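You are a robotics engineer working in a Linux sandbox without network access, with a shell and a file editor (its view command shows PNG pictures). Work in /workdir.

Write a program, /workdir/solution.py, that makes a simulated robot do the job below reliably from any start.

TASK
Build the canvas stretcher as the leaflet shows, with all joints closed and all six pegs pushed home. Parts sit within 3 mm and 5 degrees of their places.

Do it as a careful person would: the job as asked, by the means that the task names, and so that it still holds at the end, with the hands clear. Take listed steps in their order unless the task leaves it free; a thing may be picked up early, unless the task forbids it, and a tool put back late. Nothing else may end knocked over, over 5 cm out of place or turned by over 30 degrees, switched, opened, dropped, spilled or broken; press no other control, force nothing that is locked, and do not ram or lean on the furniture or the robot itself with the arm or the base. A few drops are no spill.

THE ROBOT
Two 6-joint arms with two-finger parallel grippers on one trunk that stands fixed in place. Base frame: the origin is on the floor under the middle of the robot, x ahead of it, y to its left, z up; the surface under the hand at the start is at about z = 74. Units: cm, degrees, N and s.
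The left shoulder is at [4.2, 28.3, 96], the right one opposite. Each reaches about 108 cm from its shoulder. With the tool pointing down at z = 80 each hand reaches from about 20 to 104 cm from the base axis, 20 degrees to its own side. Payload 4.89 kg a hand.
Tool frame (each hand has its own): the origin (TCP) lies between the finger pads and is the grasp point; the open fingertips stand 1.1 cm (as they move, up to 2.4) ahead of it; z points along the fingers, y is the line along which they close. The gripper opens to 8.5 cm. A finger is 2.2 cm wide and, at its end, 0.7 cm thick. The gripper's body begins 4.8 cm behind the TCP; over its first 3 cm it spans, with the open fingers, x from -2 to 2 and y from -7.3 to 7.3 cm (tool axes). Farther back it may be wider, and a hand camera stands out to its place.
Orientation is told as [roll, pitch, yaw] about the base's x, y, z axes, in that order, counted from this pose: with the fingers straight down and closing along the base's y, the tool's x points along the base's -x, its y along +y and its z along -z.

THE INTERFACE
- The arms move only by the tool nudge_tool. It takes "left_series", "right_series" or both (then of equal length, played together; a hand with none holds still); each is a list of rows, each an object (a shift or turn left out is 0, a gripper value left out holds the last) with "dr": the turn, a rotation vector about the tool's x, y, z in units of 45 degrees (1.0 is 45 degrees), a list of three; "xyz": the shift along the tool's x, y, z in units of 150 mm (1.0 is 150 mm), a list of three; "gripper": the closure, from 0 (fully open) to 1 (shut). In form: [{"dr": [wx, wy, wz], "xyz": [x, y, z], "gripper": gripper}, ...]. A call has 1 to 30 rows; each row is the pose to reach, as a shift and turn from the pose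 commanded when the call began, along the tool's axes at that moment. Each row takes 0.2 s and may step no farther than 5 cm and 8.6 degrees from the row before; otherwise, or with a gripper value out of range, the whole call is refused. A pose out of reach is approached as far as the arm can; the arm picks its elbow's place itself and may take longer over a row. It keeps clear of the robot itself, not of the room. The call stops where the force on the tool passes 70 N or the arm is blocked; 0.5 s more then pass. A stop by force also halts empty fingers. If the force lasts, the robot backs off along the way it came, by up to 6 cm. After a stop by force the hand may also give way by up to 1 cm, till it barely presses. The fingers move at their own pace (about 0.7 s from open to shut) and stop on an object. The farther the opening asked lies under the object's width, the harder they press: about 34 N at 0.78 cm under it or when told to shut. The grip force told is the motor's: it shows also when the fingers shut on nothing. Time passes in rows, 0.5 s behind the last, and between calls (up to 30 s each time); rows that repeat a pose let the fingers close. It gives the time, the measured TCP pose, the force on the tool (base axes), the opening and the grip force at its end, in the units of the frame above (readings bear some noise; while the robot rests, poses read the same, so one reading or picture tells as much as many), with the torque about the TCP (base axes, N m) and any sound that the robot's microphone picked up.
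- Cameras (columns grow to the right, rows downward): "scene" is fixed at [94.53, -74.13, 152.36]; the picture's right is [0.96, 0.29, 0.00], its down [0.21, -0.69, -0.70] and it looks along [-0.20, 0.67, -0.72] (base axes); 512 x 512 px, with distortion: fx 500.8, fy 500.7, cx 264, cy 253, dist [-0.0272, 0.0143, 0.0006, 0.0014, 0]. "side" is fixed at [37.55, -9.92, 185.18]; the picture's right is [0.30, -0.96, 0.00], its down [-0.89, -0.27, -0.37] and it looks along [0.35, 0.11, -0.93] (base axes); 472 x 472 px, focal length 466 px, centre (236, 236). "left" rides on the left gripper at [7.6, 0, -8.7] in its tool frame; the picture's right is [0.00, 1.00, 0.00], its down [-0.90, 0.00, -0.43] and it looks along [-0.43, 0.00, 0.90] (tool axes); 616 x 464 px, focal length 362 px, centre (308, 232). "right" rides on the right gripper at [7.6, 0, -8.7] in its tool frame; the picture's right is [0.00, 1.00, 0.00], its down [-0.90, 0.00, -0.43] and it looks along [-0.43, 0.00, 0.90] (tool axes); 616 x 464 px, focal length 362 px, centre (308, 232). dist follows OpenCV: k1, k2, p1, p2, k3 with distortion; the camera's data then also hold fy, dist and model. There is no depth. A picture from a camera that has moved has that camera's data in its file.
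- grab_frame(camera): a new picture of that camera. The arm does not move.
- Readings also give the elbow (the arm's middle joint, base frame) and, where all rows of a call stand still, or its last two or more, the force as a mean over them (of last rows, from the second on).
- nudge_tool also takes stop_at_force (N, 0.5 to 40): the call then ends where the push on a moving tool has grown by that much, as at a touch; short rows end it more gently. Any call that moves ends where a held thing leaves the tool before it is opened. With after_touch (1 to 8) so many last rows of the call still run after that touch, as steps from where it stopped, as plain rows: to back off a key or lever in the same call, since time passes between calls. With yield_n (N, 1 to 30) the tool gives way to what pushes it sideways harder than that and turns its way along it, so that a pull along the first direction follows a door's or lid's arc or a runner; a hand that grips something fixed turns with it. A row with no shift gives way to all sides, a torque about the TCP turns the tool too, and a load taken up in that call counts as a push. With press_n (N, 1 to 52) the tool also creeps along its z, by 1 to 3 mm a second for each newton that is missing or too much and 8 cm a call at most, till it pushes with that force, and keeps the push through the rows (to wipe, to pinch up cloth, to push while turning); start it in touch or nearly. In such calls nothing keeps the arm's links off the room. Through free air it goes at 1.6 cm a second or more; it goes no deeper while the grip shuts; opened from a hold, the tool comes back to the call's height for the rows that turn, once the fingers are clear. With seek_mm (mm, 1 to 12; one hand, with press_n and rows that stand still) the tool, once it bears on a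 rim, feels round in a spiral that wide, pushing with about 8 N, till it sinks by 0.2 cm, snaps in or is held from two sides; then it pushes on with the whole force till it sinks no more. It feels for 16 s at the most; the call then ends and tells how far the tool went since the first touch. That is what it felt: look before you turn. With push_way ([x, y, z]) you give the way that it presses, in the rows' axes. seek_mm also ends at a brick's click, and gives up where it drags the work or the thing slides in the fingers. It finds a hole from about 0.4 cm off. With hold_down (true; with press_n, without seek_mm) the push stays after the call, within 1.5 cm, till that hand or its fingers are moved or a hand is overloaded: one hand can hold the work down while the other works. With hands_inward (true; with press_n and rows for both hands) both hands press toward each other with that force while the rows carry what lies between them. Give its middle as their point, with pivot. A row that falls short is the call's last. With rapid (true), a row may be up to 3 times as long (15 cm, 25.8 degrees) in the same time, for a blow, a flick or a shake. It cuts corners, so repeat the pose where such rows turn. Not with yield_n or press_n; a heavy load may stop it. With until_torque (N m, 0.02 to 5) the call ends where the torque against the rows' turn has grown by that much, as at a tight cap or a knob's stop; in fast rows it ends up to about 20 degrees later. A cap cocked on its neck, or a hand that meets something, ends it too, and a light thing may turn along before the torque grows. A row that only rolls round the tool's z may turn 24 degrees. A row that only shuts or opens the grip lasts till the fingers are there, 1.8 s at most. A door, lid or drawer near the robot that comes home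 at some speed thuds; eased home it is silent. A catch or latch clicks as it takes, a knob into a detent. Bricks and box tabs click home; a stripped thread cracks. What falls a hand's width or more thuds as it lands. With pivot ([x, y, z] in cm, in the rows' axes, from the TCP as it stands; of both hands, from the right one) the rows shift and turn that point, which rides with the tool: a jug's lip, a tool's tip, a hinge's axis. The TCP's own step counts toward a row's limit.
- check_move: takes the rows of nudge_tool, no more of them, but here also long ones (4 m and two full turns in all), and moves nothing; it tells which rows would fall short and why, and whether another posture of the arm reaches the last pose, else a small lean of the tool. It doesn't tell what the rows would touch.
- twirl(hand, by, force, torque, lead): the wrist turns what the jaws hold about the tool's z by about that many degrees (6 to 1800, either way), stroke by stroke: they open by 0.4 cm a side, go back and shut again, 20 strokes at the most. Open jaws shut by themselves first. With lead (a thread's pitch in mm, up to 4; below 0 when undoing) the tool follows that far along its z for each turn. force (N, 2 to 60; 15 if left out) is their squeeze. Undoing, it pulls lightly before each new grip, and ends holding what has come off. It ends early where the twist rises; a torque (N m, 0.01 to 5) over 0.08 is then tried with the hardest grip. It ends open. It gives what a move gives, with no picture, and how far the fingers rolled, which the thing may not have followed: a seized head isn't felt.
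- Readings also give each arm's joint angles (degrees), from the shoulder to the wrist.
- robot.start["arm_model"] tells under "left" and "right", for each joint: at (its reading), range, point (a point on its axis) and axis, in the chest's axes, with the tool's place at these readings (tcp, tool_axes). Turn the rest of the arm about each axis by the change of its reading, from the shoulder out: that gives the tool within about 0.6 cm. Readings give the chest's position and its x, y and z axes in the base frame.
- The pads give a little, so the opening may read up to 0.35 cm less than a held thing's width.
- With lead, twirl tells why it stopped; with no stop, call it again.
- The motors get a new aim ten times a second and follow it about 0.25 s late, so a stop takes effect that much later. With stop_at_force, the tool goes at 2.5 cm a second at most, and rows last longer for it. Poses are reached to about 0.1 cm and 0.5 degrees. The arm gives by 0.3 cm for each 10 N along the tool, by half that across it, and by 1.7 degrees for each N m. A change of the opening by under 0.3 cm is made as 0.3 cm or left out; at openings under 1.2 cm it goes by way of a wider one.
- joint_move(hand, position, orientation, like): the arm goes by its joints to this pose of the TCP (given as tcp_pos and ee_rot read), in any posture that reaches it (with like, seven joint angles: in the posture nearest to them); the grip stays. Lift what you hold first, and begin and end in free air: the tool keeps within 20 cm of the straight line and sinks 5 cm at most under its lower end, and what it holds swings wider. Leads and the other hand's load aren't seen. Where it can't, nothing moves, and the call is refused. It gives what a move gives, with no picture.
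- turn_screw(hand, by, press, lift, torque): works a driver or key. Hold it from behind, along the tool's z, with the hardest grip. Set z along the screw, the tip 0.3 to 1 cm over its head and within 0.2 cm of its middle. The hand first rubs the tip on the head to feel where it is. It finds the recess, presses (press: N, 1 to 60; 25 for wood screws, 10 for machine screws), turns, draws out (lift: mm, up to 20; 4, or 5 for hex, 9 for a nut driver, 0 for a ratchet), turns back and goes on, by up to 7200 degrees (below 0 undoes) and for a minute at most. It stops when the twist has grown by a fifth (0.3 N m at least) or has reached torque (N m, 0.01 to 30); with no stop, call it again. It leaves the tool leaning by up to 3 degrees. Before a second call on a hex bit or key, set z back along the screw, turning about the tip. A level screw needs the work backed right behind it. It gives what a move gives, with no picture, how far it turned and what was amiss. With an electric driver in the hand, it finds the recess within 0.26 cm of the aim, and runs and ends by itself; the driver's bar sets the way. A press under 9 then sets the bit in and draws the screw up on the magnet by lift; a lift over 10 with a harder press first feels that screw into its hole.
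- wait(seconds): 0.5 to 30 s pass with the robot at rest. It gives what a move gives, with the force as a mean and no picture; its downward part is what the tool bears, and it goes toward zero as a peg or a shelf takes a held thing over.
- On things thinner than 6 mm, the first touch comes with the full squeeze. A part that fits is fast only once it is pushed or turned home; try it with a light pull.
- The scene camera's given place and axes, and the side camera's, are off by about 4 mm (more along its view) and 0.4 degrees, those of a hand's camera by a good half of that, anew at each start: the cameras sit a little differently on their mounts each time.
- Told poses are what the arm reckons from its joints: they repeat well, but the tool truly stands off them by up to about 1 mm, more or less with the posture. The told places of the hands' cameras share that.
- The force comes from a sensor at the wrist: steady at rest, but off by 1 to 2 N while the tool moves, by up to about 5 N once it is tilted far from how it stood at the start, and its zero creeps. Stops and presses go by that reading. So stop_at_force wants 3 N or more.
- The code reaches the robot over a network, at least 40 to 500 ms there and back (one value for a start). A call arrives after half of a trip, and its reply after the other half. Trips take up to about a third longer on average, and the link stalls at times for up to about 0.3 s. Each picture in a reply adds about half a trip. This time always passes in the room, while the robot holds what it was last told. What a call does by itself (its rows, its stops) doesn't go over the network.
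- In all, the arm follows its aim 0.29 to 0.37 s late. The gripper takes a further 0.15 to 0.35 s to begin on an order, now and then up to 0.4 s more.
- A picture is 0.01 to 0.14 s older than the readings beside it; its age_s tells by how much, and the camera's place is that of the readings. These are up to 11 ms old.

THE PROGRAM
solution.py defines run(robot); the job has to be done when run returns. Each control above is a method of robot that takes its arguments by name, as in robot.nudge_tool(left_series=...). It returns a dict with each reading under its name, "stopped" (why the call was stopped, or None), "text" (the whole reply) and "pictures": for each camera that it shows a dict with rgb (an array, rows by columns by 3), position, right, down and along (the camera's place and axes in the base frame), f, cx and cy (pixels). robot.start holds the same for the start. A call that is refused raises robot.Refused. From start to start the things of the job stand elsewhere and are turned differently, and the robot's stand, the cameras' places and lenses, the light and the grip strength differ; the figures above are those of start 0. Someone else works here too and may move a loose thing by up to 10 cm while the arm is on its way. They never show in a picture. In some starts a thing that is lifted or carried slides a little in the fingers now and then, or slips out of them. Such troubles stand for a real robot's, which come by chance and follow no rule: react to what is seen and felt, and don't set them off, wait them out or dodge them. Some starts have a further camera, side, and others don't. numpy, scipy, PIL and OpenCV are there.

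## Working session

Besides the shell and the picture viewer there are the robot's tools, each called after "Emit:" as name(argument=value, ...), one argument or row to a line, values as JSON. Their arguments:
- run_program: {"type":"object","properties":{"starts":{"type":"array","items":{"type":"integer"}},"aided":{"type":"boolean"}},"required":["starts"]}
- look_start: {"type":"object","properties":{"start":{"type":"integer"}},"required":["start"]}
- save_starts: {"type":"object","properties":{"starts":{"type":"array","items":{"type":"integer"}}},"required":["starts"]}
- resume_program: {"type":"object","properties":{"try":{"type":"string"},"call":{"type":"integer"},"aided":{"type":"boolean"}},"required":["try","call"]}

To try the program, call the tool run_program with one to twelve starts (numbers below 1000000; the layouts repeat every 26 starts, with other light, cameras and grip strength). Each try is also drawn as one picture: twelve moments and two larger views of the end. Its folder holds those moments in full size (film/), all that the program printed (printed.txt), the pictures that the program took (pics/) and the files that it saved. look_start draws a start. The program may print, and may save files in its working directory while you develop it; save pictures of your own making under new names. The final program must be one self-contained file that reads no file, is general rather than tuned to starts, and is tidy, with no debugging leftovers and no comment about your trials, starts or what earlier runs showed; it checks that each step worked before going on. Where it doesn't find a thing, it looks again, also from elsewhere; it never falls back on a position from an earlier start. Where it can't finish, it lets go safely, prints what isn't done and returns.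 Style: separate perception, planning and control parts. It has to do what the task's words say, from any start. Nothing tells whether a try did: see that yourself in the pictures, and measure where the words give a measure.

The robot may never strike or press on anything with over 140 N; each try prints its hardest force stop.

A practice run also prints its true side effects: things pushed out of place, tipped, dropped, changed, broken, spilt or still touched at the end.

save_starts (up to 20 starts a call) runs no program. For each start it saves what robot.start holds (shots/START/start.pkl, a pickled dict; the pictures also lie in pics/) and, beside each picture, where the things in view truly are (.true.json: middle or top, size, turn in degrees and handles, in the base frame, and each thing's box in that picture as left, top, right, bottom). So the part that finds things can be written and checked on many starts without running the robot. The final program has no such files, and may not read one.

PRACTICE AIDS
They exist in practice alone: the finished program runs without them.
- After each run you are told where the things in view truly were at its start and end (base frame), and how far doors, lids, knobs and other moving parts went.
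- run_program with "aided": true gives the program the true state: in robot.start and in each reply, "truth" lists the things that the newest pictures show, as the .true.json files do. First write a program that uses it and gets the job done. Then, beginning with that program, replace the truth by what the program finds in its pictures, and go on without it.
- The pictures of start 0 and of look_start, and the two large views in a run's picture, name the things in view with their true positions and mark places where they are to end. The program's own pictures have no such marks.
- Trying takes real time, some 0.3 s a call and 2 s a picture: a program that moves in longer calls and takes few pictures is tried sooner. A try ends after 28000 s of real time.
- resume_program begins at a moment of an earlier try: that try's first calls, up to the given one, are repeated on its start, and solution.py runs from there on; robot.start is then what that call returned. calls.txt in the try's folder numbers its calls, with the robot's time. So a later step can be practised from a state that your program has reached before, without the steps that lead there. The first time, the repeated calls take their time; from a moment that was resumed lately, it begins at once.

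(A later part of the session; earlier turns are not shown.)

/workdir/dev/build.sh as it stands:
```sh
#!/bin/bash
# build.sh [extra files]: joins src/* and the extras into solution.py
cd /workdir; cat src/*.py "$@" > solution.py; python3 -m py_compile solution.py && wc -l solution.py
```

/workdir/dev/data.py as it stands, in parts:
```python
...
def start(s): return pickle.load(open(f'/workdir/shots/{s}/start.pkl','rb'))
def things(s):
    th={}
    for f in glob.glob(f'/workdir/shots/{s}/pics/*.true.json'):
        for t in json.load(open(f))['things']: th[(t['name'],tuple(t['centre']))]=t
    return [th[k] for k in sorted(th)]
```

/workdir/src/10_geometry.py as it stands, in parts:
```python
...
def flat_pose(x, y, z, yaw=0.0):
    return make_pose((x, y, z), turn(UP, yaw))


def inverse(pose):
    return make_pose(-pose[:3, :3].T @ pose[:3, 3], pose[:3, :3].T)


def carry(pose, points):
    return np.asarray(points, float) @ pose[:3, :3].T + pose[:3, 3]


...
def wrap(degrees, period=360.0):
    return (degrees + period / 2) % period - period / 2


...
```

View /workdir/start0/pics/000_scene.png

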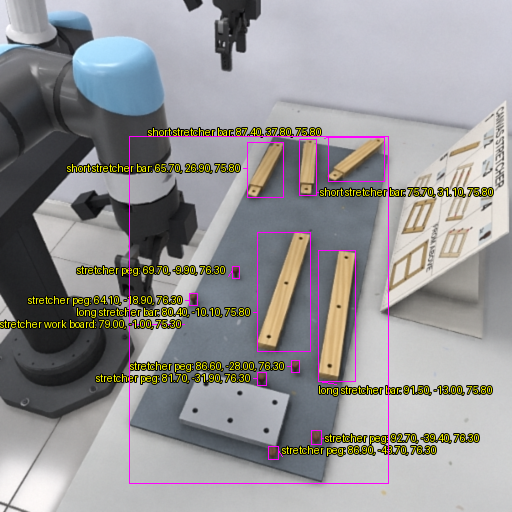

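```bash
cd /workdir; cat runs/009_start7/printed.txt | tail -30; cat runs/009_start7/calls.txt | tail; cat dev/ortho.py dev/sv.py dev/mont.py; ls view
```

```text
calib [-0.296  0.272 -0.211  0.117 -0.095  0.239] [74.340 2.641 75.781 yaw 167.54 pitch -0.05 roll 0.00] 0.9871794871794872
Traceback (most recent call last):
  File "solution.py", line 699, in run
    L.move(shifted(L.aim,UP*3),tool_pose((83,-3,80.5),0),tool_pose((83,-3,77.5),0)); L.grip(5); L.move(shifted(L.aim,UP*10),opening=5)
    ~~~~~~^^^^^^^^^^^^^^^^^^^^^^^^^^^^^^^^^^^^^^^^^^^^^^^^^^^^^^^^^^^^^^^^^^^^^^^^^
  File "solution.py", line 647, in move
    raise Trouble(f"the {self.name} arm was stopped on its way: {self.station.readings['stopped']}")
<run_path>.Trouble: the left arm was stopped on its way: stopped in row 5 (left hand): the held thing left the tool; the commanded pose is now the measured one
9 19.9 s nudge_tool
10 20.0 s grab_frame
11 21.7 s nudge_tool
12 21.7 s grab_frame
13 23.5 s nudge_tool
14 23.5 s grab_frame
15 25.2 s nudge_tool
16 26.5 s nudge_tool
17 28.6 s nudge_tool
18 30.0 s nudge_tool
import pickle,cv2,numpy as np
def proj(p,X):
    d=np.asarray(X,float)-p['position']
    z=d@p['along']
    return np.stack([p['cx']+p['f']*(d@p['right'])/z,p['cy']+p['f']*(d@p['down'])/z],-1)
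def plane(p,o,u,v,ru,rv,s=60):
    U,V=np.meshgrid(np.arange(ru[0],ru[1],1/s),np.arange(rv[0],rv[1],1/s))
    X=np.array(o)+U[...,None]*np.array(u)+V[...,None]*np.array(v)
    q=proj(p,X).astype(np.float32)-0.5
    im=cv2.remap(p['rgb'],q[...,0],q[...,1],cv2.INTER_CUBIC)
    for a in range(int(np.ceil(ru[0])),int(ru[1])+1):
        x=int((a-ru[0])*s); cv2.line(im,(x,0),(x,12),(255,0,0)); cv2.putText(im,str(a),(x+2,24),0,0.4,(255,0,0))
    for a in range(int(np.ceil(rv[0])),int(rv[1])+1):
        x=int((a-rv[0])*s); cv2.line(im,(0,x),(12,x),(255,0,0)); cv2.putText(im,str(a),(14,x+4),0,0.4,(255,0,0))
    return im
def L(run,n): return pickle.load(open(f'{run}/snap_{n}.pkl','rb'))['pic']
if __name__=='__main__':
    R='runs/004_start0'
    a=np.radians(-91);u=[np.cos(a),np.sin(a),0];v=[np.sin(a),-np.cos(a),0]
    i1=plane(L(R,5),[65.7,26.9,76.7],u,v,(-13,13),(-2.5,3))
    i2=plane(L(R,5),[65.7,26.9,76.15],u,v,(-13,13),(-2.5,3))
    i3=plane(L(R,8),[78.7,-10.1,75.8],[0,-1,0],[0,0,-1],(-16,10),(-2,2))
    i4=plane(L(R,6),[80.4,-10.1,76.7],[0,-1,0],[-1,0,0],(-16,10),(-2.5,2.5))
    i5=plane(L(R,9),[69.7,-9.9,76.3],[0,-1,0],[0,0,-1],(-13,13),(-2.5,2.5))
    cv2.imwrite('view/a.png',np.vstack([i1,i2,i3,i4,i5])[:,:,::-1])
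import sys,pickle,cv2,numpy as np
# usage: sv.py out run scale names...
out,run,sc=sys.argv[1],sys.argv[2],float(sys.argv[3])
ims=[]
for n in sys.argv[4:]:
    rotate=n.endswith('r'); n=n.rstrip('r')
    im=pickle.load(open(f'{run}/snap_{n}.pkl','rb'))['pic']['rgb']
    if rotate: im=im[::-1,::-1]
    ims.append(cv2.resize(im,None,fx=sc,fy=sc,interpolation=cv2.INTER_CUBIC))
c=2 if len(ims)>1 else 1
if len(ims)>4:c=3
while len(ims)%c: ims.append(ims[0]*0)
cv2.imwrite(f'view/{out}.png',np.vstack([np.hstack(ims[i:i+c]) for i in range(0,len(ims),c)])[:,:,::-1])
import pickle, numpy as np, cv2, json, glob
for grp in range(0,26,9):
    ims=[]
    for s in range(grp,min(26,grp+9)):
        st=pickle.load(open(f'shots/{s}/start.pkl','rb'))
        im=st['pictures']['scene']['rgb'].copy()
        im=cv2.resize(im,(512,512))
        cv2.putText(im,f"{s} {list(st['pictures'])}",(5,20),0,0.6,(255,0,0),2)
        ims.append(im)
    while len(ims)<9: ims.append(ims[0]*0)
    m=np.vstack([np.hstack(ims[i*3:i*3+3]) for i in range(3)])
    cv2.imwrite(f'view/m{grp}.png',m[:,:,::-1])
for s in range(26):
    st=pickle.load(open(f'shots/{s}/start.pkl','rb'))
    th={}
    for f in glob.glob(f'shots/{s}/pics/*.true.json'):
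        for t in json.load(open(f))['things']:
            th[(t['name'],tuple(t['centre']))]=t
    print(s, st['left_tcp_pos'], st['right_tcp_pos'], st['chest position'], list(st['pictures']))
    for n in ['stretcher work board','long stretcher bar','short stretcher bar','stretcher peg']:
        l=[t for k,t in sorted(th.items()) if k[0]==n]
        print('   ',n[:12],set(tuple(t['size']) for t in l),[ (t['centre'][0],t['centre'][1],int(t['yaw'])) if 'peg' not in n else tuple(t['centre'][:2]) for t in l], set((tuple(t['foot_top_z']),t['tilt']) for t in l))
    o=[t for k,t in th.items() if 'stretcher' not in k[0]]
    if o: print(o)
a.png
b.png
m0.png
m18.png
m9.png
```

```bash
cd /workdir; ls runs/009_start7 runs/009_start7/film runs/008_start7; cat runs/008_start7/printed.txt | head -20; cat runs/008_start7/calls.txt | sed -n 12,26p
```

```text
runs/008_start7:
calls.txt
film
film.png
pics
printed.txt
snap_1.pkl
snap_2.pkl
snap_3.pkl
snap_4.pkl
snap_5.pkl
snap_6.pkl
snap_7.pkl
snap_8.pkl
snap_9.pkl
solution.py

runs/009_start7:
calls.txt
film
film.png
pics
printed.txt
snap_1.pkl
snap_2.pkl
snap_3.pkl
snap_4.pkl
snap_5.pkl
snap_6.pkl
snap_7.pkl
solution.py

runs/009_start7/film:
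00_0s.png
01_0s.png
02_5s.png
03_5s.png
04_12s.png
05_12s.png
06_20s.png
07_20s.png
08_25s.png
09_25s.png
10_30s.png
11_30s.png
calib [-0.304  0.241 -0.202  0.092 -0.058  0.203] [74.329 2.646 75.782 yaw 167.58 pitch -0.06 roll -0.00] 0.7181208053691275
short [79.943 27.665 75.800 yaw -89.64 pitch 0.00 roll -0.00] 0.78125 100
--- lat 0 dz 0 dyaw 0: held [-2.544 -0.008 -1.802 -0.408 -0.701 -0.027] 0.83 38 A [79.012 2.930 75.800 yaw -0.03 pitch -0.00 roll 0.00] 1.0 109
Traceback (most recent call last):
  File "solution.py", line 705, in run
    L.move(shifted(at(-0.6),UP*2)); L.settle(at(-0.6),carry(held,(11.75,0,0)))
                                    ~~~~~~~~^^^^^^^^^^^^^^^^^^^^^^^^^^^^^^^^^^
  File "solution.py", line 647, in settle
    self.move(goal, stride=2.0)
    ~~~~~~~~~^^^^^^^^^^^^^^^^^^
  File "solution.py", line 641, in move
    raise Trouble(f"the {self.name} arm was stopped on its way: {self.station.readings['stopped']}")
<run_path>.Trouble: the left arm was stopped on its way: stopped in row 2 (left hand): the force on the tool passed its limit at 94 N (the readings are from after the stop); the commanded pose is now the measured one
12 21.8 s grab_frame
13 23.6 s nudge_tool
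14 23.6 s grab_frame
15 25.4 s nudge_tool
16 26.7 s nudge_tool
17 28.8 s nudge_tool
18 30.4 s nudge_tool
19 32.3 s nudge_tool
20 33.8 s nudge_tool
21 37.3 s nudge_tool
22 37.3 s grab_frame
23 39.3 s nudge_tool
24 40.4 s nudge_tool
25 41.4 s nudge_tool
26 42.5 s nudge_tool
```

View /workdir/runs/009_start7/film.png

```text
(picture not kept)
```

```bash
cd /workdir; dev/build.sh dev/x.py dev/e5.py
```

```text
722 solution.py
```

Emit:
run_program(
  starts=[33],
  aided=true,
)

```text
start 33: the program crashed; ended at 288 s after 159 calls; force stops 0; side effects: none; picture: runs/010_start33/film.png
truly, at the start (base frame, cm): long stretcher bar middle [79.0, -30.0, 75.8], turned -90.0 degrees; short stretcher bar middle [64.4, 20.8, 75.8], turned -102.0 degrees; short stretcher bar middle [79.9, 27.7, 75.8], turned -90.0 degrees; short stretcher bar middle [90.1, 31.4, 75.8], turned 65.0 degrees; stretcher peg middle [90.9, -33.7, 76.3], turned 79.0 degrees; stretcher peg middle [77.6, -13.4, 76.3], turned -71.0 degrees; stretcher peg middle [81.1, -15.8, 76.3], turned -150.0 degrees; stretcher peg middle [93.2, -49.3, 76.3], turned -121.0 degrees; stretcher peg middle [64.0, -24.6, 76.3], turned -60.0 degrees; stretcher peg middle [73.1, -19.5, 76.3], turned -129.0 degrees; long stretcher bar middle [74.3, 2.7, 75.8], turned 78.0 degrees; stretcher work board middle [79.0, -6.0, 75.3], turned -90.0 degrees
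truly, at the end (base frame, cm): long stretcher bar middle [79.1, -30.2, 75.8], turned -90.0 degrees; short stretcher bar middle [61.5, 20.6, 75.5], turned -107.0 degrees; short stretcher bar middle [76.2, -0.5, 76.7], turned -80.0 degrees; short stretcher bar middle [90.2, 31.2, 75.8], turned 65.0 degrees; stretcher peg middle [91.0, -33.9, 76.3], turned 79.0 degrees; stretcher peg middle [77.7, -13.6, 76.3], turned -71.0 degrees; stretcher peg middle [81.2, -16.0, 76.3], turned -150.0 degrees; stretcher peg middle [93.4, -49.5, 76.3], turned -121.0 degrees; stretcher peg middle [64.1, -24.9, 76.3], turned -60.0 degrees; stretcher peg middle [73.2, -19.7, 76.3], turned -129.0 degrees; long stretcher bar middle [84.1, -7.8, 75.8], turned 116.0 degrees; stretcher work board middle [79.1, -6.2, 75.3], turned -90.0 degrees; stretcher leaflet middle [108.6, -11.4, 87.3], turned -85.0 degrees
dyaw 0: held [-2.5   -0.009 -1.672 -0.001  0.399 -0.208] 0.44 19 A [82.994 -3.021 75.800 yaw -0.35 pitch -0.00 roll 0.00] 1.0 108
   F [[-0.9, 6.2, 16.2], [2.3, 3.6, 10.2], [0.9, 4.7, 11.6], [-2.0, 5.0, 14.0]] 
   A moved [ 0.116 -0.051 -1.899] 0.08 short in A [0.453 0.167 2.551] 0.94
--- lat 0.05 dz 0 dyaw 0: held [-2.768 -0.038 -1.67  -0.     0.397 -0.104] 0.72 31 A [83.107 -3.309 75.800 yaw -0.47 pitch -0.00 roll 0.00] 0.04 5
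   F [[0.0, 0.4, -0.4], [-0.1, 0.3, -0.1], [0.5, 0.4, 0.3], [0.1, 0.4, 0.2]] 
   A moved [ 0.601 -0.782 -4.221] 0.06 short in A [ 0.484 -0.497  4.481] 1.0
--- lat -0.1 dz 0 dyaw 0: held [-2.791 -0.047 -1.67   0.     0.398  0.027] 0.69 29 A [83.715 -3.815 75.800 yaw -2.54 pitch -0.00 roll 0.00] 0.03 3
   F [[0.0, 0.7, 0.4], [-0.3, 0.3, 0.7], [-0.1, 0.3, -0.1], [0.2, 0.7, 0.2]] 
   A moved [ 0.122 -0.621 11.177] 0.3 short in A [ -3.339   0.129 -11.661] 0.89
--- lat 0.15 dz 0 dyaw 0: held [-2.992 -0.043 -1.669 -0.     0.397 -0.019] 0.83 34 A [83.100 -4.549 75.801 yaw 8.67 pitch -0.00 roll 0.00] 1.0 115
   F [[-0.4, 8.1, 23.3], [0.5, 7.3, 21.6], [0.5, 7.6, 20.3], [-6.5, 8.4, 22.5]] 
   A moved [ 0.215 -1.33   3.579] 0.62 short in A [-2.278  0.074 -3.562] 0.9
--- lat -0.2 dz 0 dyaw 0: held [-3.154 -0.032 -1.668 -0.     0.394 -0.073] 0.8 33 A [83.452 -5.827 75.801 yaw 15.70 pitch -0.00 roll 0.00] 1.0 118
   F [[-1.6, 7.0, 21.9], [-1.1, 2.6, 14.8], [-2.7, 5.7, 15.1], [-0.1, 5.2, 12.9]] 
   A moved [-0.102 -0.61   3.131] 0.89 short in A [-1.371  0.006 -2.695] 0.98
--- lat 0 dz 0.05 dyaw 0: held [-3.389 -0.04  -1.666  0.     0.394  0.013] 0.72 29 A [83.574 -6.374 75.802 yaw 18.48 pitch -0.00 roll 0.00] 1.0 115
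   F [[-0.4, 0.4, 0.4], [-0.1, 0.4, 0.1], [-0.2, 0.2, 0.3], [0.4, 0.3, 0.4]] 
   A moved [ 0.541 -1.205 -5.991] 0.0 short in A [ 0.549 -0.481  6.06 ] 1.0
Traceback (most recent call last):
  File "solution.py", line 705, in run
    L.move(tool_pose(carry(A.pose,(-6,6,14)),90))
    ~~~~~~^^^^^^^^^^^^^^^^^^^^^^^^^^^^^^^^^^^^^^^
  File "solution.py", line 647, in move
    raise Trouble(f"the {self.name} arm was stopped on its way: {self.station.readings['stopped']}")
<run_path>.Trouble: the left arm was stopped on its way: stopped in row 5 (left hand): the held thing left the tool; the commanded pose is now the measured one
```

```bash
cd /workdir; head -5 runs/010_start33/printed.txt; python3 dev/sv.py a runs/010_start33 0.8 8 9 10 11 12 13 14 15 16
```

```text
calib [ 0.1    0.186 -0.079  0.083 -0.299 -0.121] [74.307 2.680 75.790 yaw 167.61 pitch -0.02 roll 0.01] 0.975
short [79.920 27.786 75.800 yaw -89.62 pitch 0.00 roll 0.00] 0.8928571428571429 100
--- lat 0 dz 0 dyaw 0: held [-2.5   -0.009 -1.672 -0.001  0.399 -0.208] 0.44 19 A [82.994 -3.021 75.800 yaw -0.35 pitch -0.00 roll 0.00] 1.0 108
   F [[-0.9, 6.2, 16.2], [2.3, 3.6, 10.2], [0.9, 4.7, 11.6], [-2.0, 5.0, 14.0]] 
   A moved [ 0.116 -0.051 -1.899] 0.08 short in A [0.453 0.167 2.551] 0.94
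```

View /workdir/view/a.png

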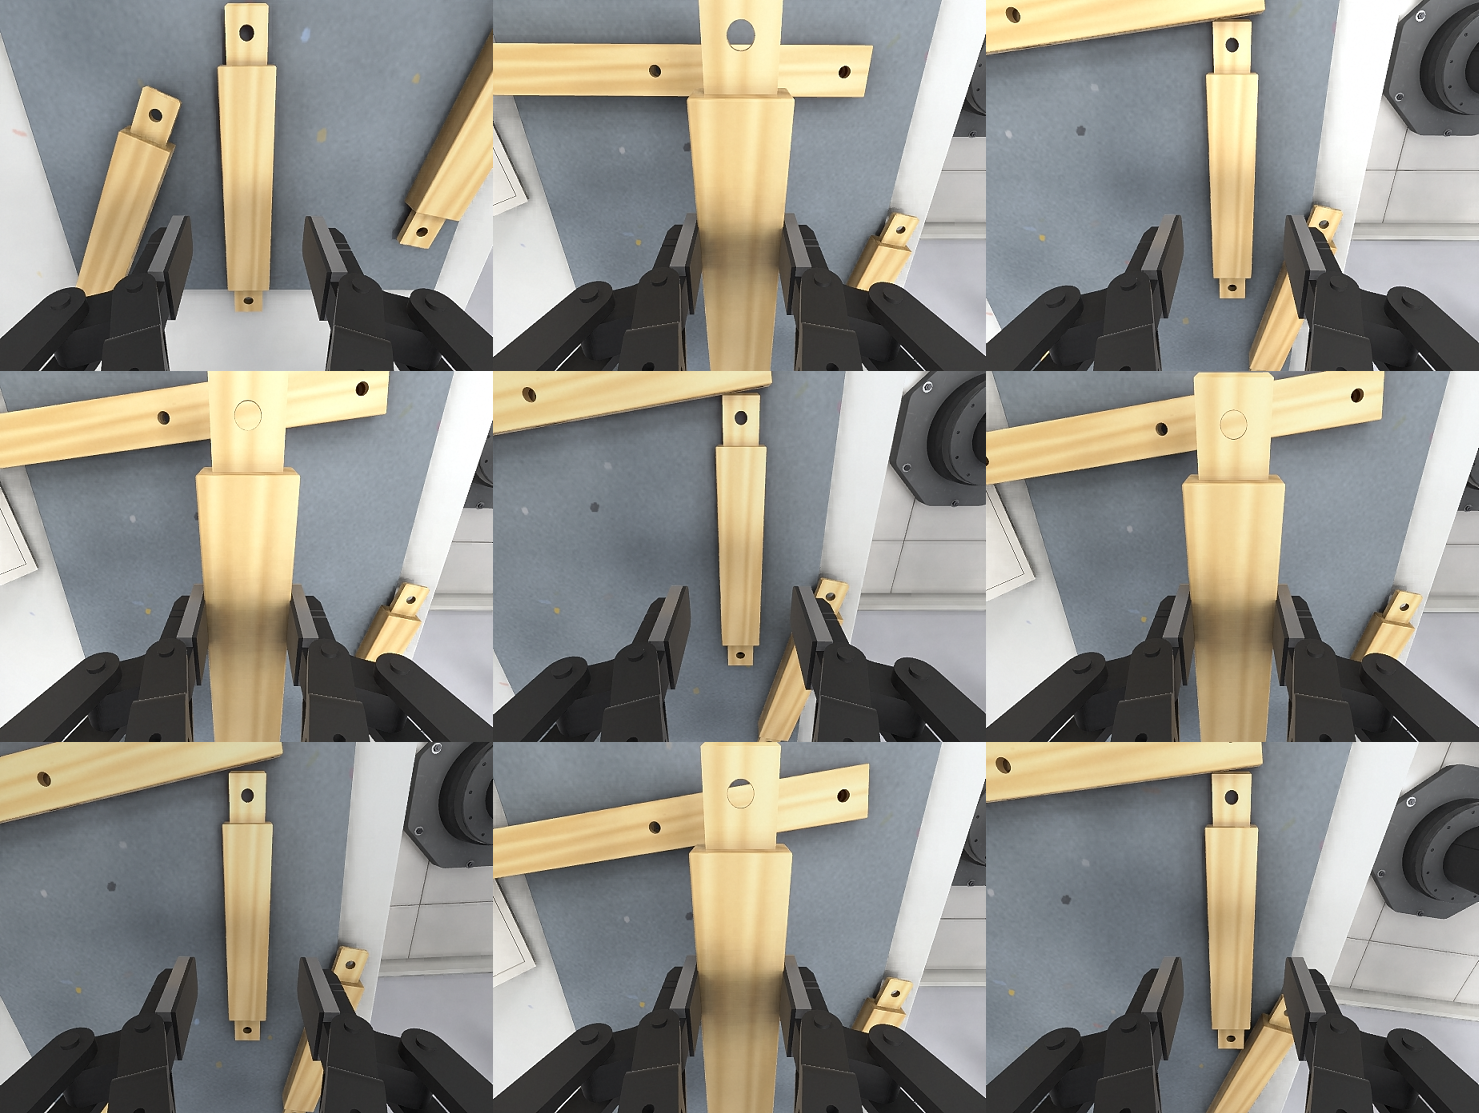

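View /workdir/view/m9.png

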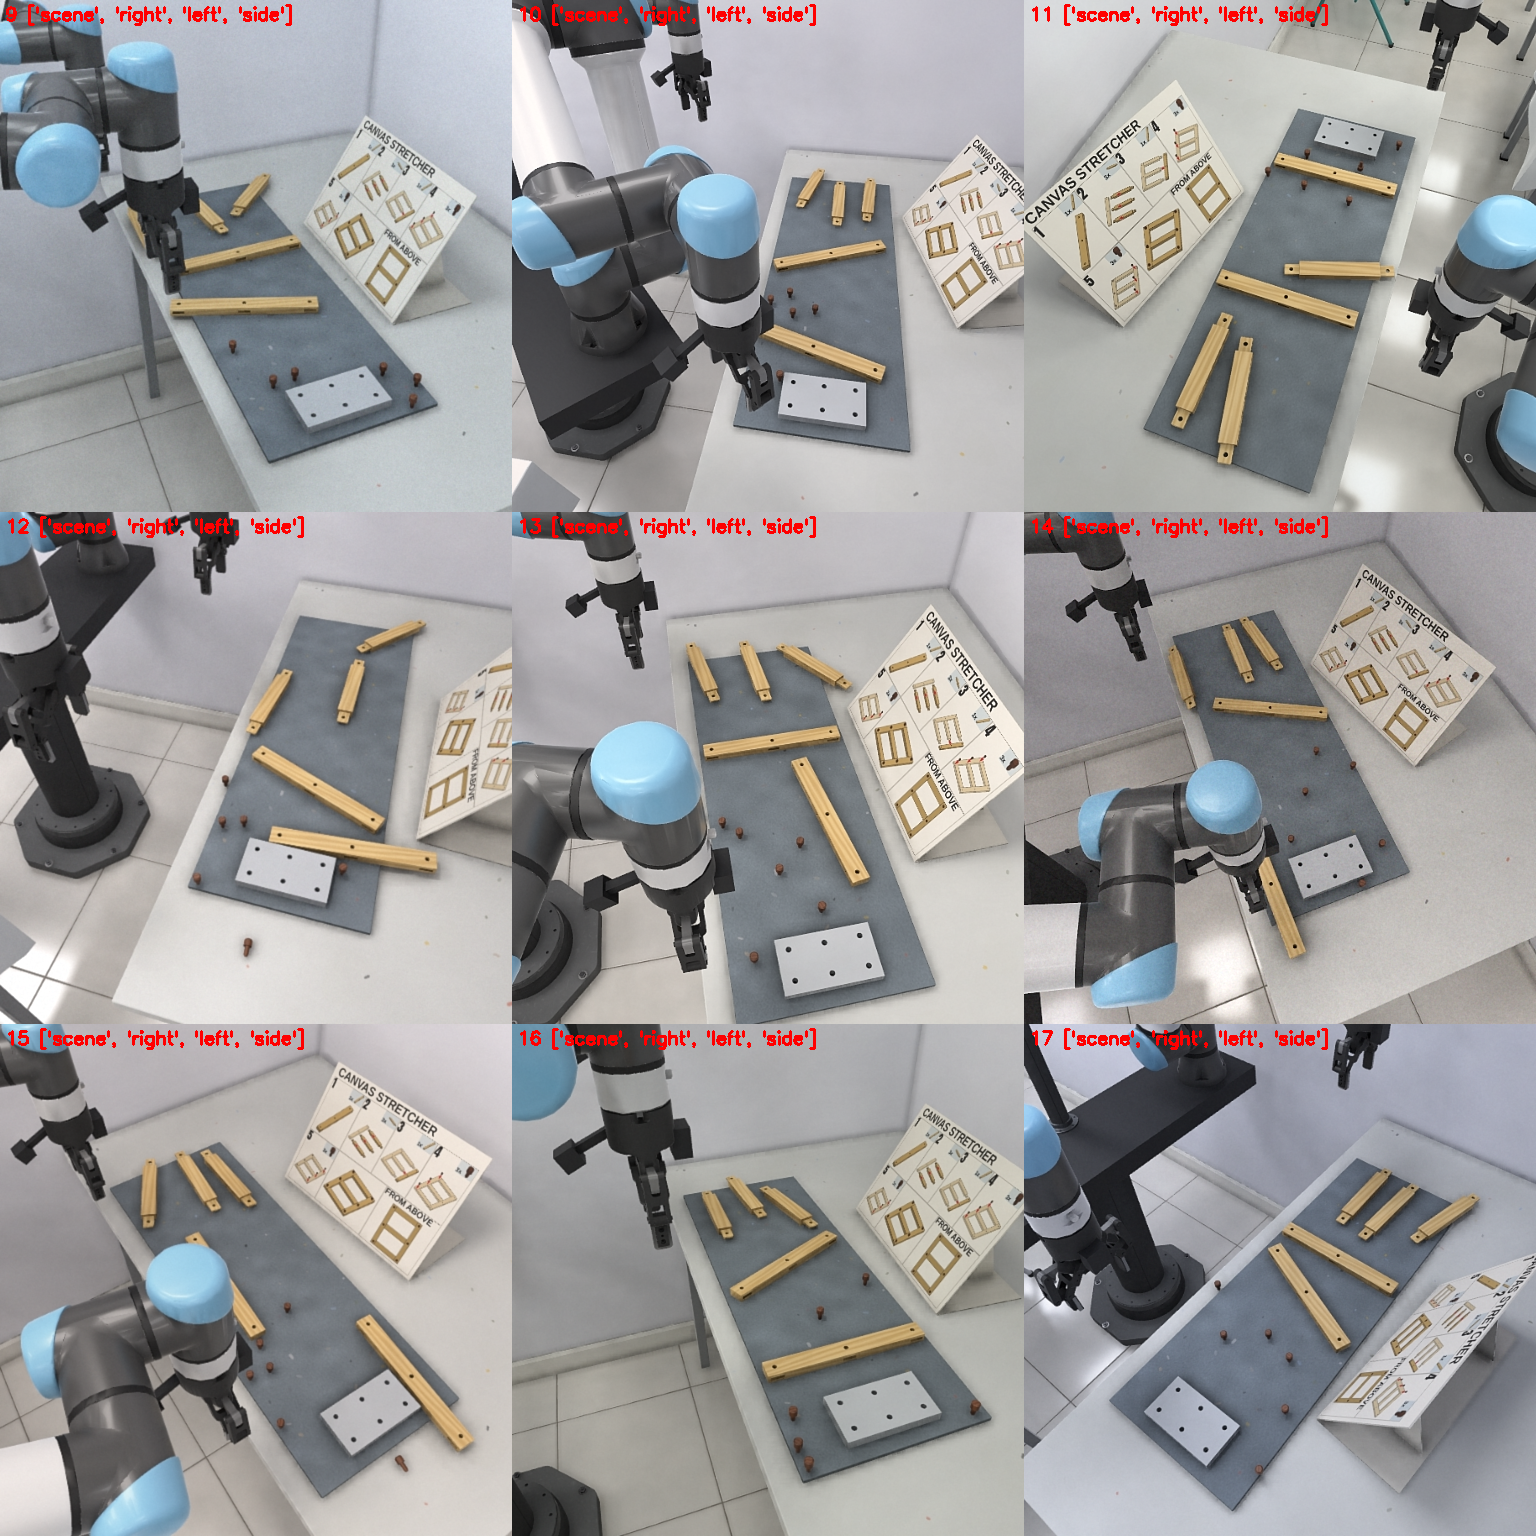

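```bash
cd /workdir; cat > /tmp/a.py <<'E'
from lib import *
for s in range(26):
    T=data.things(s); st=data.start(s)
    b=[t for t in T if 'board' in t['name']][0]
    B=flat_pose(*b['centre'][:2],0,b['yaw']+90)
    loc=lambda t: np.round(carry(inverse(B),t['centre'])[:2],1).tolist()
    lf=[t for t in T if 'leaflet' in t['name']]
    print(s,b['centre'][:2],b['yaw'],'L',np.round(st['left_tcp_pos']),'R',np.round(st['right_tcp_pos']),[ (loc(t),t['centre'][2],t['size'],round(t['yaw']-b['yaw'])) for t in lf])
    print('    long',[(loc(t),round(wrap(t['yaw']-b['yaw'],180))) for t in T if 'long' in t['name']],'short',[(loc(t),round(wrap(t['yaw']-b['yaw']-90,180))) for t in T if 'short' in t['name']])
    print('    pegs',[(*loc(t),t['centre'][2])+((t['tilt'],) if t['tilt'] else ()) for t in T if 'peg' in t['name']])
print([t for t in data.things(7) if 'leaflet' in t['name']])
E
cd dev; python3 - < /tmp/a.py
```

```text
0 [79.0, -1.0] -90.0 L [ 60.  21. 107.] R [ 69. -36. 103.] []
    long [([1.4, -9.1], -89), ([12.5, -12.0], -87)] short [([-13.3, 27.9], 89), ([-3.3, 32.1], -80), ([8.4, 38.8], 65)]
    pegs [(-14.9, -17.9, 76.3), (-9.3, -8.9, 76.3), (2.7, -30.9, 76.3), (7.6, -27.0, 76.3), (7.9, -42.7, 76.3), (13.7, -38.4, 76.3)]
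1 [79.0, -1.0] -90.0 L [ 63.  20. 100.] R [ 66. -42. 101.] []
    long [([-7.4, -2.5], -82), ([0.0, -24.0], 0)] short [([-12.9, 32.4], -80), ([2.1, 37.0], 88), ([14.7, 32.5], -88)]
    pegs [(-15.8, -37.5, 76.3), (-14.6, -17.5, 76.3), (-12.4, -40.3, 76.3), (-11.0, -33.4, 76.3), (-3.5, -27.8, 76.3), (7.7, -30.2, 76.3)]
2 [79.0, -1.0] -90.0 L [ 55.  10. 103.] R [ 58. -39. 105.] []
    long [([0.0, -24.0], 0), ([0.4, -1.6], -75)] short [([0.0, 30.0], -90), ([7.7, 34.8], 88), ([15.3, 33.7], 87)]
    pegs [(-12.6, -34.7, 76.3), (-1.7, -30.5, 76.3), (9.5, -43.1, 76.3), (10.0, -13.0, 76.3), (12.9, -39.2, 76.3), (14.3, -42.0, 76.3)]
3 [79.0, -1.0] -90.0 L [ 63.  19. 100.] R [ 50. -26. 106.] []
    long [([-0.6, -6.7], -36), ([0.0, 11.0], 0)] short [([-10.0, 30.0], -90), ([0.0, 30.0], -90), ([7.8, 34.0], -82)]
    pegs [(-15.3, -32.8, 76.3), (-9.2, -33.5, 76.3), (1.0, -43.2, 76.3), (3.8, -21.2, 76.3), (13.1, -28.7, 76.3), (14.2, -20.6, 76.3)]Traceback (most recent call last):
  File "<stdin>", line 4, in <module>
IndexError: list index out of range
```

```bash
cd /workdir/dev; sed -i "s/b=\[t for t in T if 'board' in t\['name'\]\]\[0\]/b=([t for t in T if 'board' in t['name']] or [dict(centre=[84,-1,75.3],yaw=-90,guess=1)])[0]/; s/range(26)/range(4,26)/; s/print(s,b/print(s,'?'*('guess' in b),b/" /tmp/a.py; python3 - < /tmp/a.py
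```

```text
4 ? [84, -1] -90 L [ 54.  13. 104.] R [ 62. -41. 103.] []
    long [([-1.8, -1.4], -61), ([0.0, -24.0], 0)] short [([-15.2, 22.5], 89), ([-5.4, 31.0], -88), ([13.5, 33.4], 58)]
    pegs [(-13.1, -8.9, 76.3), (-9.1, -40.0, 76.3), (2.2, -28.1, 76.3), (3.5, -47.9, 74.7, 90), (10.3, -50.3, 74.7, 90), (11.9, -30.4, 76.3)]
5 ? [84, -1] -90 L [ 55.  12. 108.] R [ 57. -42. 100.] []
    long [([-10.6, -6.8], 20), ([-5.0, -29.0], 0)] short [([-15.0, 25.0], -90), ([-5.9, 22.7], -69), ([10.2, 35.4], -64)]
    pegs [(-16.1, -24.1, 76.3), (-14.5, -45.2, 76.3), (-2.8, -50.0, 75.4), (7.1, -25.2, 76.3), (8.8, -10.5, 76.3), (11.6, -35.4, 75.4)]
6 ? [84, -1] -90 L [ 59.  23. 106.] R [ 59. -37. 106.] []
    long [([-10.1, 9.9], -13), ([2.7, -16.1], 89)] short [([-12.1, 30.5], 83), ([-3.9, 35.7], -90), ([10.7, 24.1], -90)]
    pegs [(-16.3, -17.7, 76.3), (-11.8, -27.1, 76.3), (-11.3, -14.3, 76.3), (-4.5, -5.6, 76.3), (-4.0, -9.7, 76.3), (8.7, -36.7, 76.3)]
7 ? [84, -1] -90 L [ 61.  13. 109.] R [ 48. -35. 109.] []
    long [([-9.7, 3.7], -12), ([-5.0, -29.0], 0)] short [([-19.6, 21.8], 78), ([-4.1, 28.7], -90), ([6.1, 32.4], 65)]
    pegs [(-20.0, -23.6, 76.3), (-10.9, -18.5, 76.3), (-6.4, -12.4, 76.3), (-2.9, -14.8, 76.3), (6.9, -32.7, 76.3), (9.2, -48.3, 76.3)]
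8  [79.0, -1.0] -90.0 L [ 59.  16. 101.] R [ 60. -27.  99.] []
    long [([-5.8, -11.8], -40), ([0.0, 11.0], 0)] short [([-11.8, 28.0], 61), ([0.0, 30.0], -90), ([9.5, 38.9], 81)]
    pegs [(-15.1, -28.9, 76.3), (-1.7, -27.9, 76.3), (12.8, -30.6, 76.3), (13.4, -9.0, 76.3), (15.8, -13.2, 76.3), (16.9, -25.7, 75.4)]
9  [79.0, -1.0] -90.0 L [ 53.  19. 101.] R [ 51. -35. 109.] []
    long [([-5.5, -6.9], -21), ([0.0, 11.0], 0)] short [([-16.9, 31.0], -90), ([-1.1, 33.1], -82), ([13.7, 36.6], 47)]
    pegs [(-12.3, -18.2, 76.3), (-9.0, -29.6, 76.3), (-4.7, -29.4, 76.3), (10.5, -34.4, 76.3), (11.1, -43.1, 76.3), (14.6, -39.1, 76.3)]
10 ? [84, -1] -90 L [ 47.  -9. 105.] R [ 15. -79.  99.] []
    long [([-45.3, -67.9], -62), ([-22.5, -47.8], -21)] short [([-5.3, -19.3], 33), ([-4.1, -30.8], 45), ([4.8, -34.7], 41)]
    pegs [(-62.5, -69.8, 76.3), (-55.2, -69.5, 76.3), (-44.7, -51.9, 76.3), (-43.0, -58.0, 76.3), (-39.7, -52.7, 76.3), (-38.3, -60.2, 76.3)]
11  [79.0, -1.0] -90.0 L [ 53.  19. 100.] R [ 63. -33. 105.] []
    long [([0.0, -24.0], 0), ([0.0, 11.0], 0)] short [([-8.5, 0.9], 18), ([2.0, 33.1], -78), ([10.0, 30.0], -90)]
    pegs [(-12.5, -38.1, 76.3), (-5.5, -17.1, 76.3), (-5.3, -28.6, 76.3, 180), (5.8, -18.1, 76.3), (8.2, -27.7, 76.3), (15.3, -19.1, 76.3)]
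12  [84.0, -6.0] -90.0 L [ 56.   5. 102.] R [ 53. -48. 107.] []
    long [([1.0, -17.1], -24), ([10.4, -29.5], 4)] short [([-14.3, 5.9], 83), ([3.3, 14.7], 89), ([10.4, 39.7], 49)]
    pegs [(-16.8, -20.2, 75.4), (-14.3, -43.1, 76.3), (-13.9, -30.6, 76.3), (-10.1, -29.3, 76.3), (-2.8, -51.6, 74.7, 90), (9.5, -34.5, 76.3)]
13  [79.0, -6.0] -90.0 L [ 55.  11. 101.] R [ 61. -44. 102.] []
    long [([0.0, 11.0], 0), ([6.9, -10.1], -81)] short [([-12.7, 38.5], -80), ([0.3, 36.3], -85), ([15.0, 35.0], -55)]
    pegs [(-13.4, -8.1, 76.3), (-11.7, -34.8, 76.3), (-10.5, -11.1, 76.3), (-4.6, -20.1, 76.3), (0.3, -15.3, 76.3), (1.1, -28.5, 76.3)]
14  [79.0, -1.0] -90.0 L [ 55.  11. 105.] R [ 61. -40. 100.] []
    long [([-13.3, -36.3], -89), ([2.0, 7.4], -27)] short [([-17.1, 27.3], -90), ([0.0, 30.0], -90), ([7.4, 31.3], -82)]
    pegs [(-5.8, -28.5, 76.3), (1.5, -18.7, 76.3), (4.6, -43.0, 76.3), (8.2, -9.2, 76.3), (12.5, -36.5, 76.3), (14.9, -16.2, 76.3)]
15  [79.0, -6.0] -90.0 L [ 55.  12. 102.] R [ 53. -36. 100.] []
    long [([-7.5, 2.5], 87), ([10.6, -36.1], 87)] short [([-8.4, 36.3], 63), ([3.2, 33.4], 85), ([10.0, 30.0], -90)]
    pegs [(-15.0, -30.2, 76.3), (-14.5, -19.3, 76.3), (-10.5, -20.0, 76.3), (-9.3, -14.7, 76.3), (-1.1, -47.1, 74.7, 90), (0.0, -10.7, 76.3)]
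16 ? [84, -1] -90 L [ 53.  18. 109.] R [ 51. -24. 108.] []
    long [([-5.7, 4.0], 26), ([-5.0, -24.0], 0)] short [([-15.0, 30.0], -90), ([-5.7, 36.2], -85), ([2.9, 27.3], -76)]
    pegs [(-20.0, -39.4, 76.3), (-19.7, -42.8, 76.3), (-18.7, -33.9, 76.3), (-5.6, -13.9, 76.3), (7.3, -7.5, 76.3), (8.4, -42.4, 76.3)]
17 ? [84, -1] -90 L [ 67.  30. 108.] R [ 63. -35. 103.] []
    long [([-5.0, 11.0], 0), ([-4.8, -1.5], -23)] short [([-10.9, 32.1], -89), ([-3.1, 31.2], 86), ([9.1, 37.6], 76)]
    pegs [(-21.9, -11.5, 75.4), (-11.9, -20.4, 76.3), (-4.8, -14.6, 76.3), (1.8, -16.2, 76.3), (7.7, -25.1, 76.3), (10.8, -36.4, 76.3)]
18  [79.0, -6.0] -90.0 L [ 54.  15. 100.] R [ 53. -33. 103.] []
    long [([0.0, -24.0], 0), ([11.8, -1.4], 89)] short [([-14.2, 30.5], 86), ([-0.2, 35.1], 73), ([4.7, 6.6], -85)]
    pegs [(-13.9, -32.1, 76.3), (-4.7, -7.3, 76.3), (-1.5, -7.8, 76.3), (-0.4, -43.2, 76.3), (9.1, -33.0, 76.3), (14.3, -42.3, 76.3)]
19  [89.0, -1.0] -90.0 L [ 68.  23. 100.] R [ 55. -25. 104.] []
    long [([-0.3, 0.3], -32), ([0.0, -24.0], 0)] short [([-10.0, 30.0], -90), ([1.9, 33.1], -79), ([14.1, 28.1], -87)]
    pegs [(-15.5, -32.8, 76.3), (-13.9, -41.1, 76.3), (-5.9, -16.8, 76.3), (-3.7, -12.5, 76.3), (2.2, -12.7, 76.3), (8.1, -32.1, 76.4, 3)]
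20  [79.0, -1.0] -90.0 L [ 58.  15. 106.] R [ 56. -33. 102.] []
    long [([0.0, -24.0], 0), ([7.9, -1.2], -73)] short [([-15.6, 16.2], -87), ([-0.3, 39.7], 89), ([14.5, 34.2], -37)]
    pegs [(-10.7, -13.2, 76.3), (-10.1, -17.1, 76.3), (-9.7, -31.3, 76.3), (-0.9, -29.2, 76.3), (2.1, -43.4, 76.3), (15.4, -32.2, 76.3)]
21  [84.0, -1.0] -90.0 L [ 53.  18. 109.] R [ 55. -27. 100.] []
    long [([0.0, -24.0], 0), ([4.3, 1.0], -41)] short [([-7.0, 27.3], 89), ([-0.3, 37.0], -88), ([10.0, 30.0], -90)]
    pegs [(-14.4, -19.0, 76.3), (-13.5, -9.9, 76.3), (-12.0, -40.8, 76.3, 180), (-11.6, -14.1, 76.3), (-8.6, -16.7, 76.3), (1.8, -13.9, 76.3)]
22  [79.0, -1.0] -90.0 L [ 67.  32. 103.] R [ 65. -31. 101.] []
    long [([0.0, 11.0], 0), ([2.4, -0.2], -5)] short [([-11.2, 39.4], 81), ([-4.1, 32.0], 87), ([10.1, 37.5], 66)]
    pegs [(-5.7, -14.8, 76.3), (-2.1, -12.6, 76.3), (-0.6, -18.2, 76.3), (0.6, -43.9, 76.3), (6.9, -18.0, 76.3), (14.0, -20.5, 76.3)]
23  [79.0, -1.0] -90.0 L [ 65.  19. 101.] R [ 67. -37. 106.] []
    long [([0.0, -24.0], 0), ([2.0, 5.1], -8)] short [([-13.8, 32.9], 70), ([0.1, 24.8], 80), ([11.8, 38.5], 82)]
    pegs [(-16.9, -17.8, 75.4), (-5.3, -10.0, 76.3), (-0.1, -18.4, 76.3), (2.7, -27.9, 76.3), (8.9, -28.1, 76.3), (8.9, -8.8, 76.3)]
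24  [79.0, -6.0] -90.0 L [ 63.  10. 101.] R [ 64. -36. 106.] []
    long [([-8.2, -0.1], 81), ([2.3, -27.0], -6)] short [([-12.1, 35.7], -52), ([0.0, 30.0], -90), ([10.5, 13.5], -77)]
    pegs [(-8.9, -42.6, 76.3), (-0.7, -42.4, 76.3), (1.1, -9.8, 76.3), (10.3, -40.4, 76.3), (12.1, -14.0, 76.3), (16.9, -36.5, 75.4)]
25  [79.0, -1.0] -90.0 L [ 56.   6. 107.] R [ 61. -52. 107.] []
    long [([-3.0, -5.9], -59), ([10.4, -39.7], 76)] short [([-13.1, 38.7], -84), ([0.0, 30.0], -90), ([10.5, 34.6], -78)]
    pegs [(-11.2, -23.8, 76.3), (-10.0, -32.6, 76.3), (-9.0, -40.8, 76.3), (-8.1, -28.4, 76.3), (-6.8, -44.7, 75.4), (11.2, -11.1, 76.3)]
[]
```

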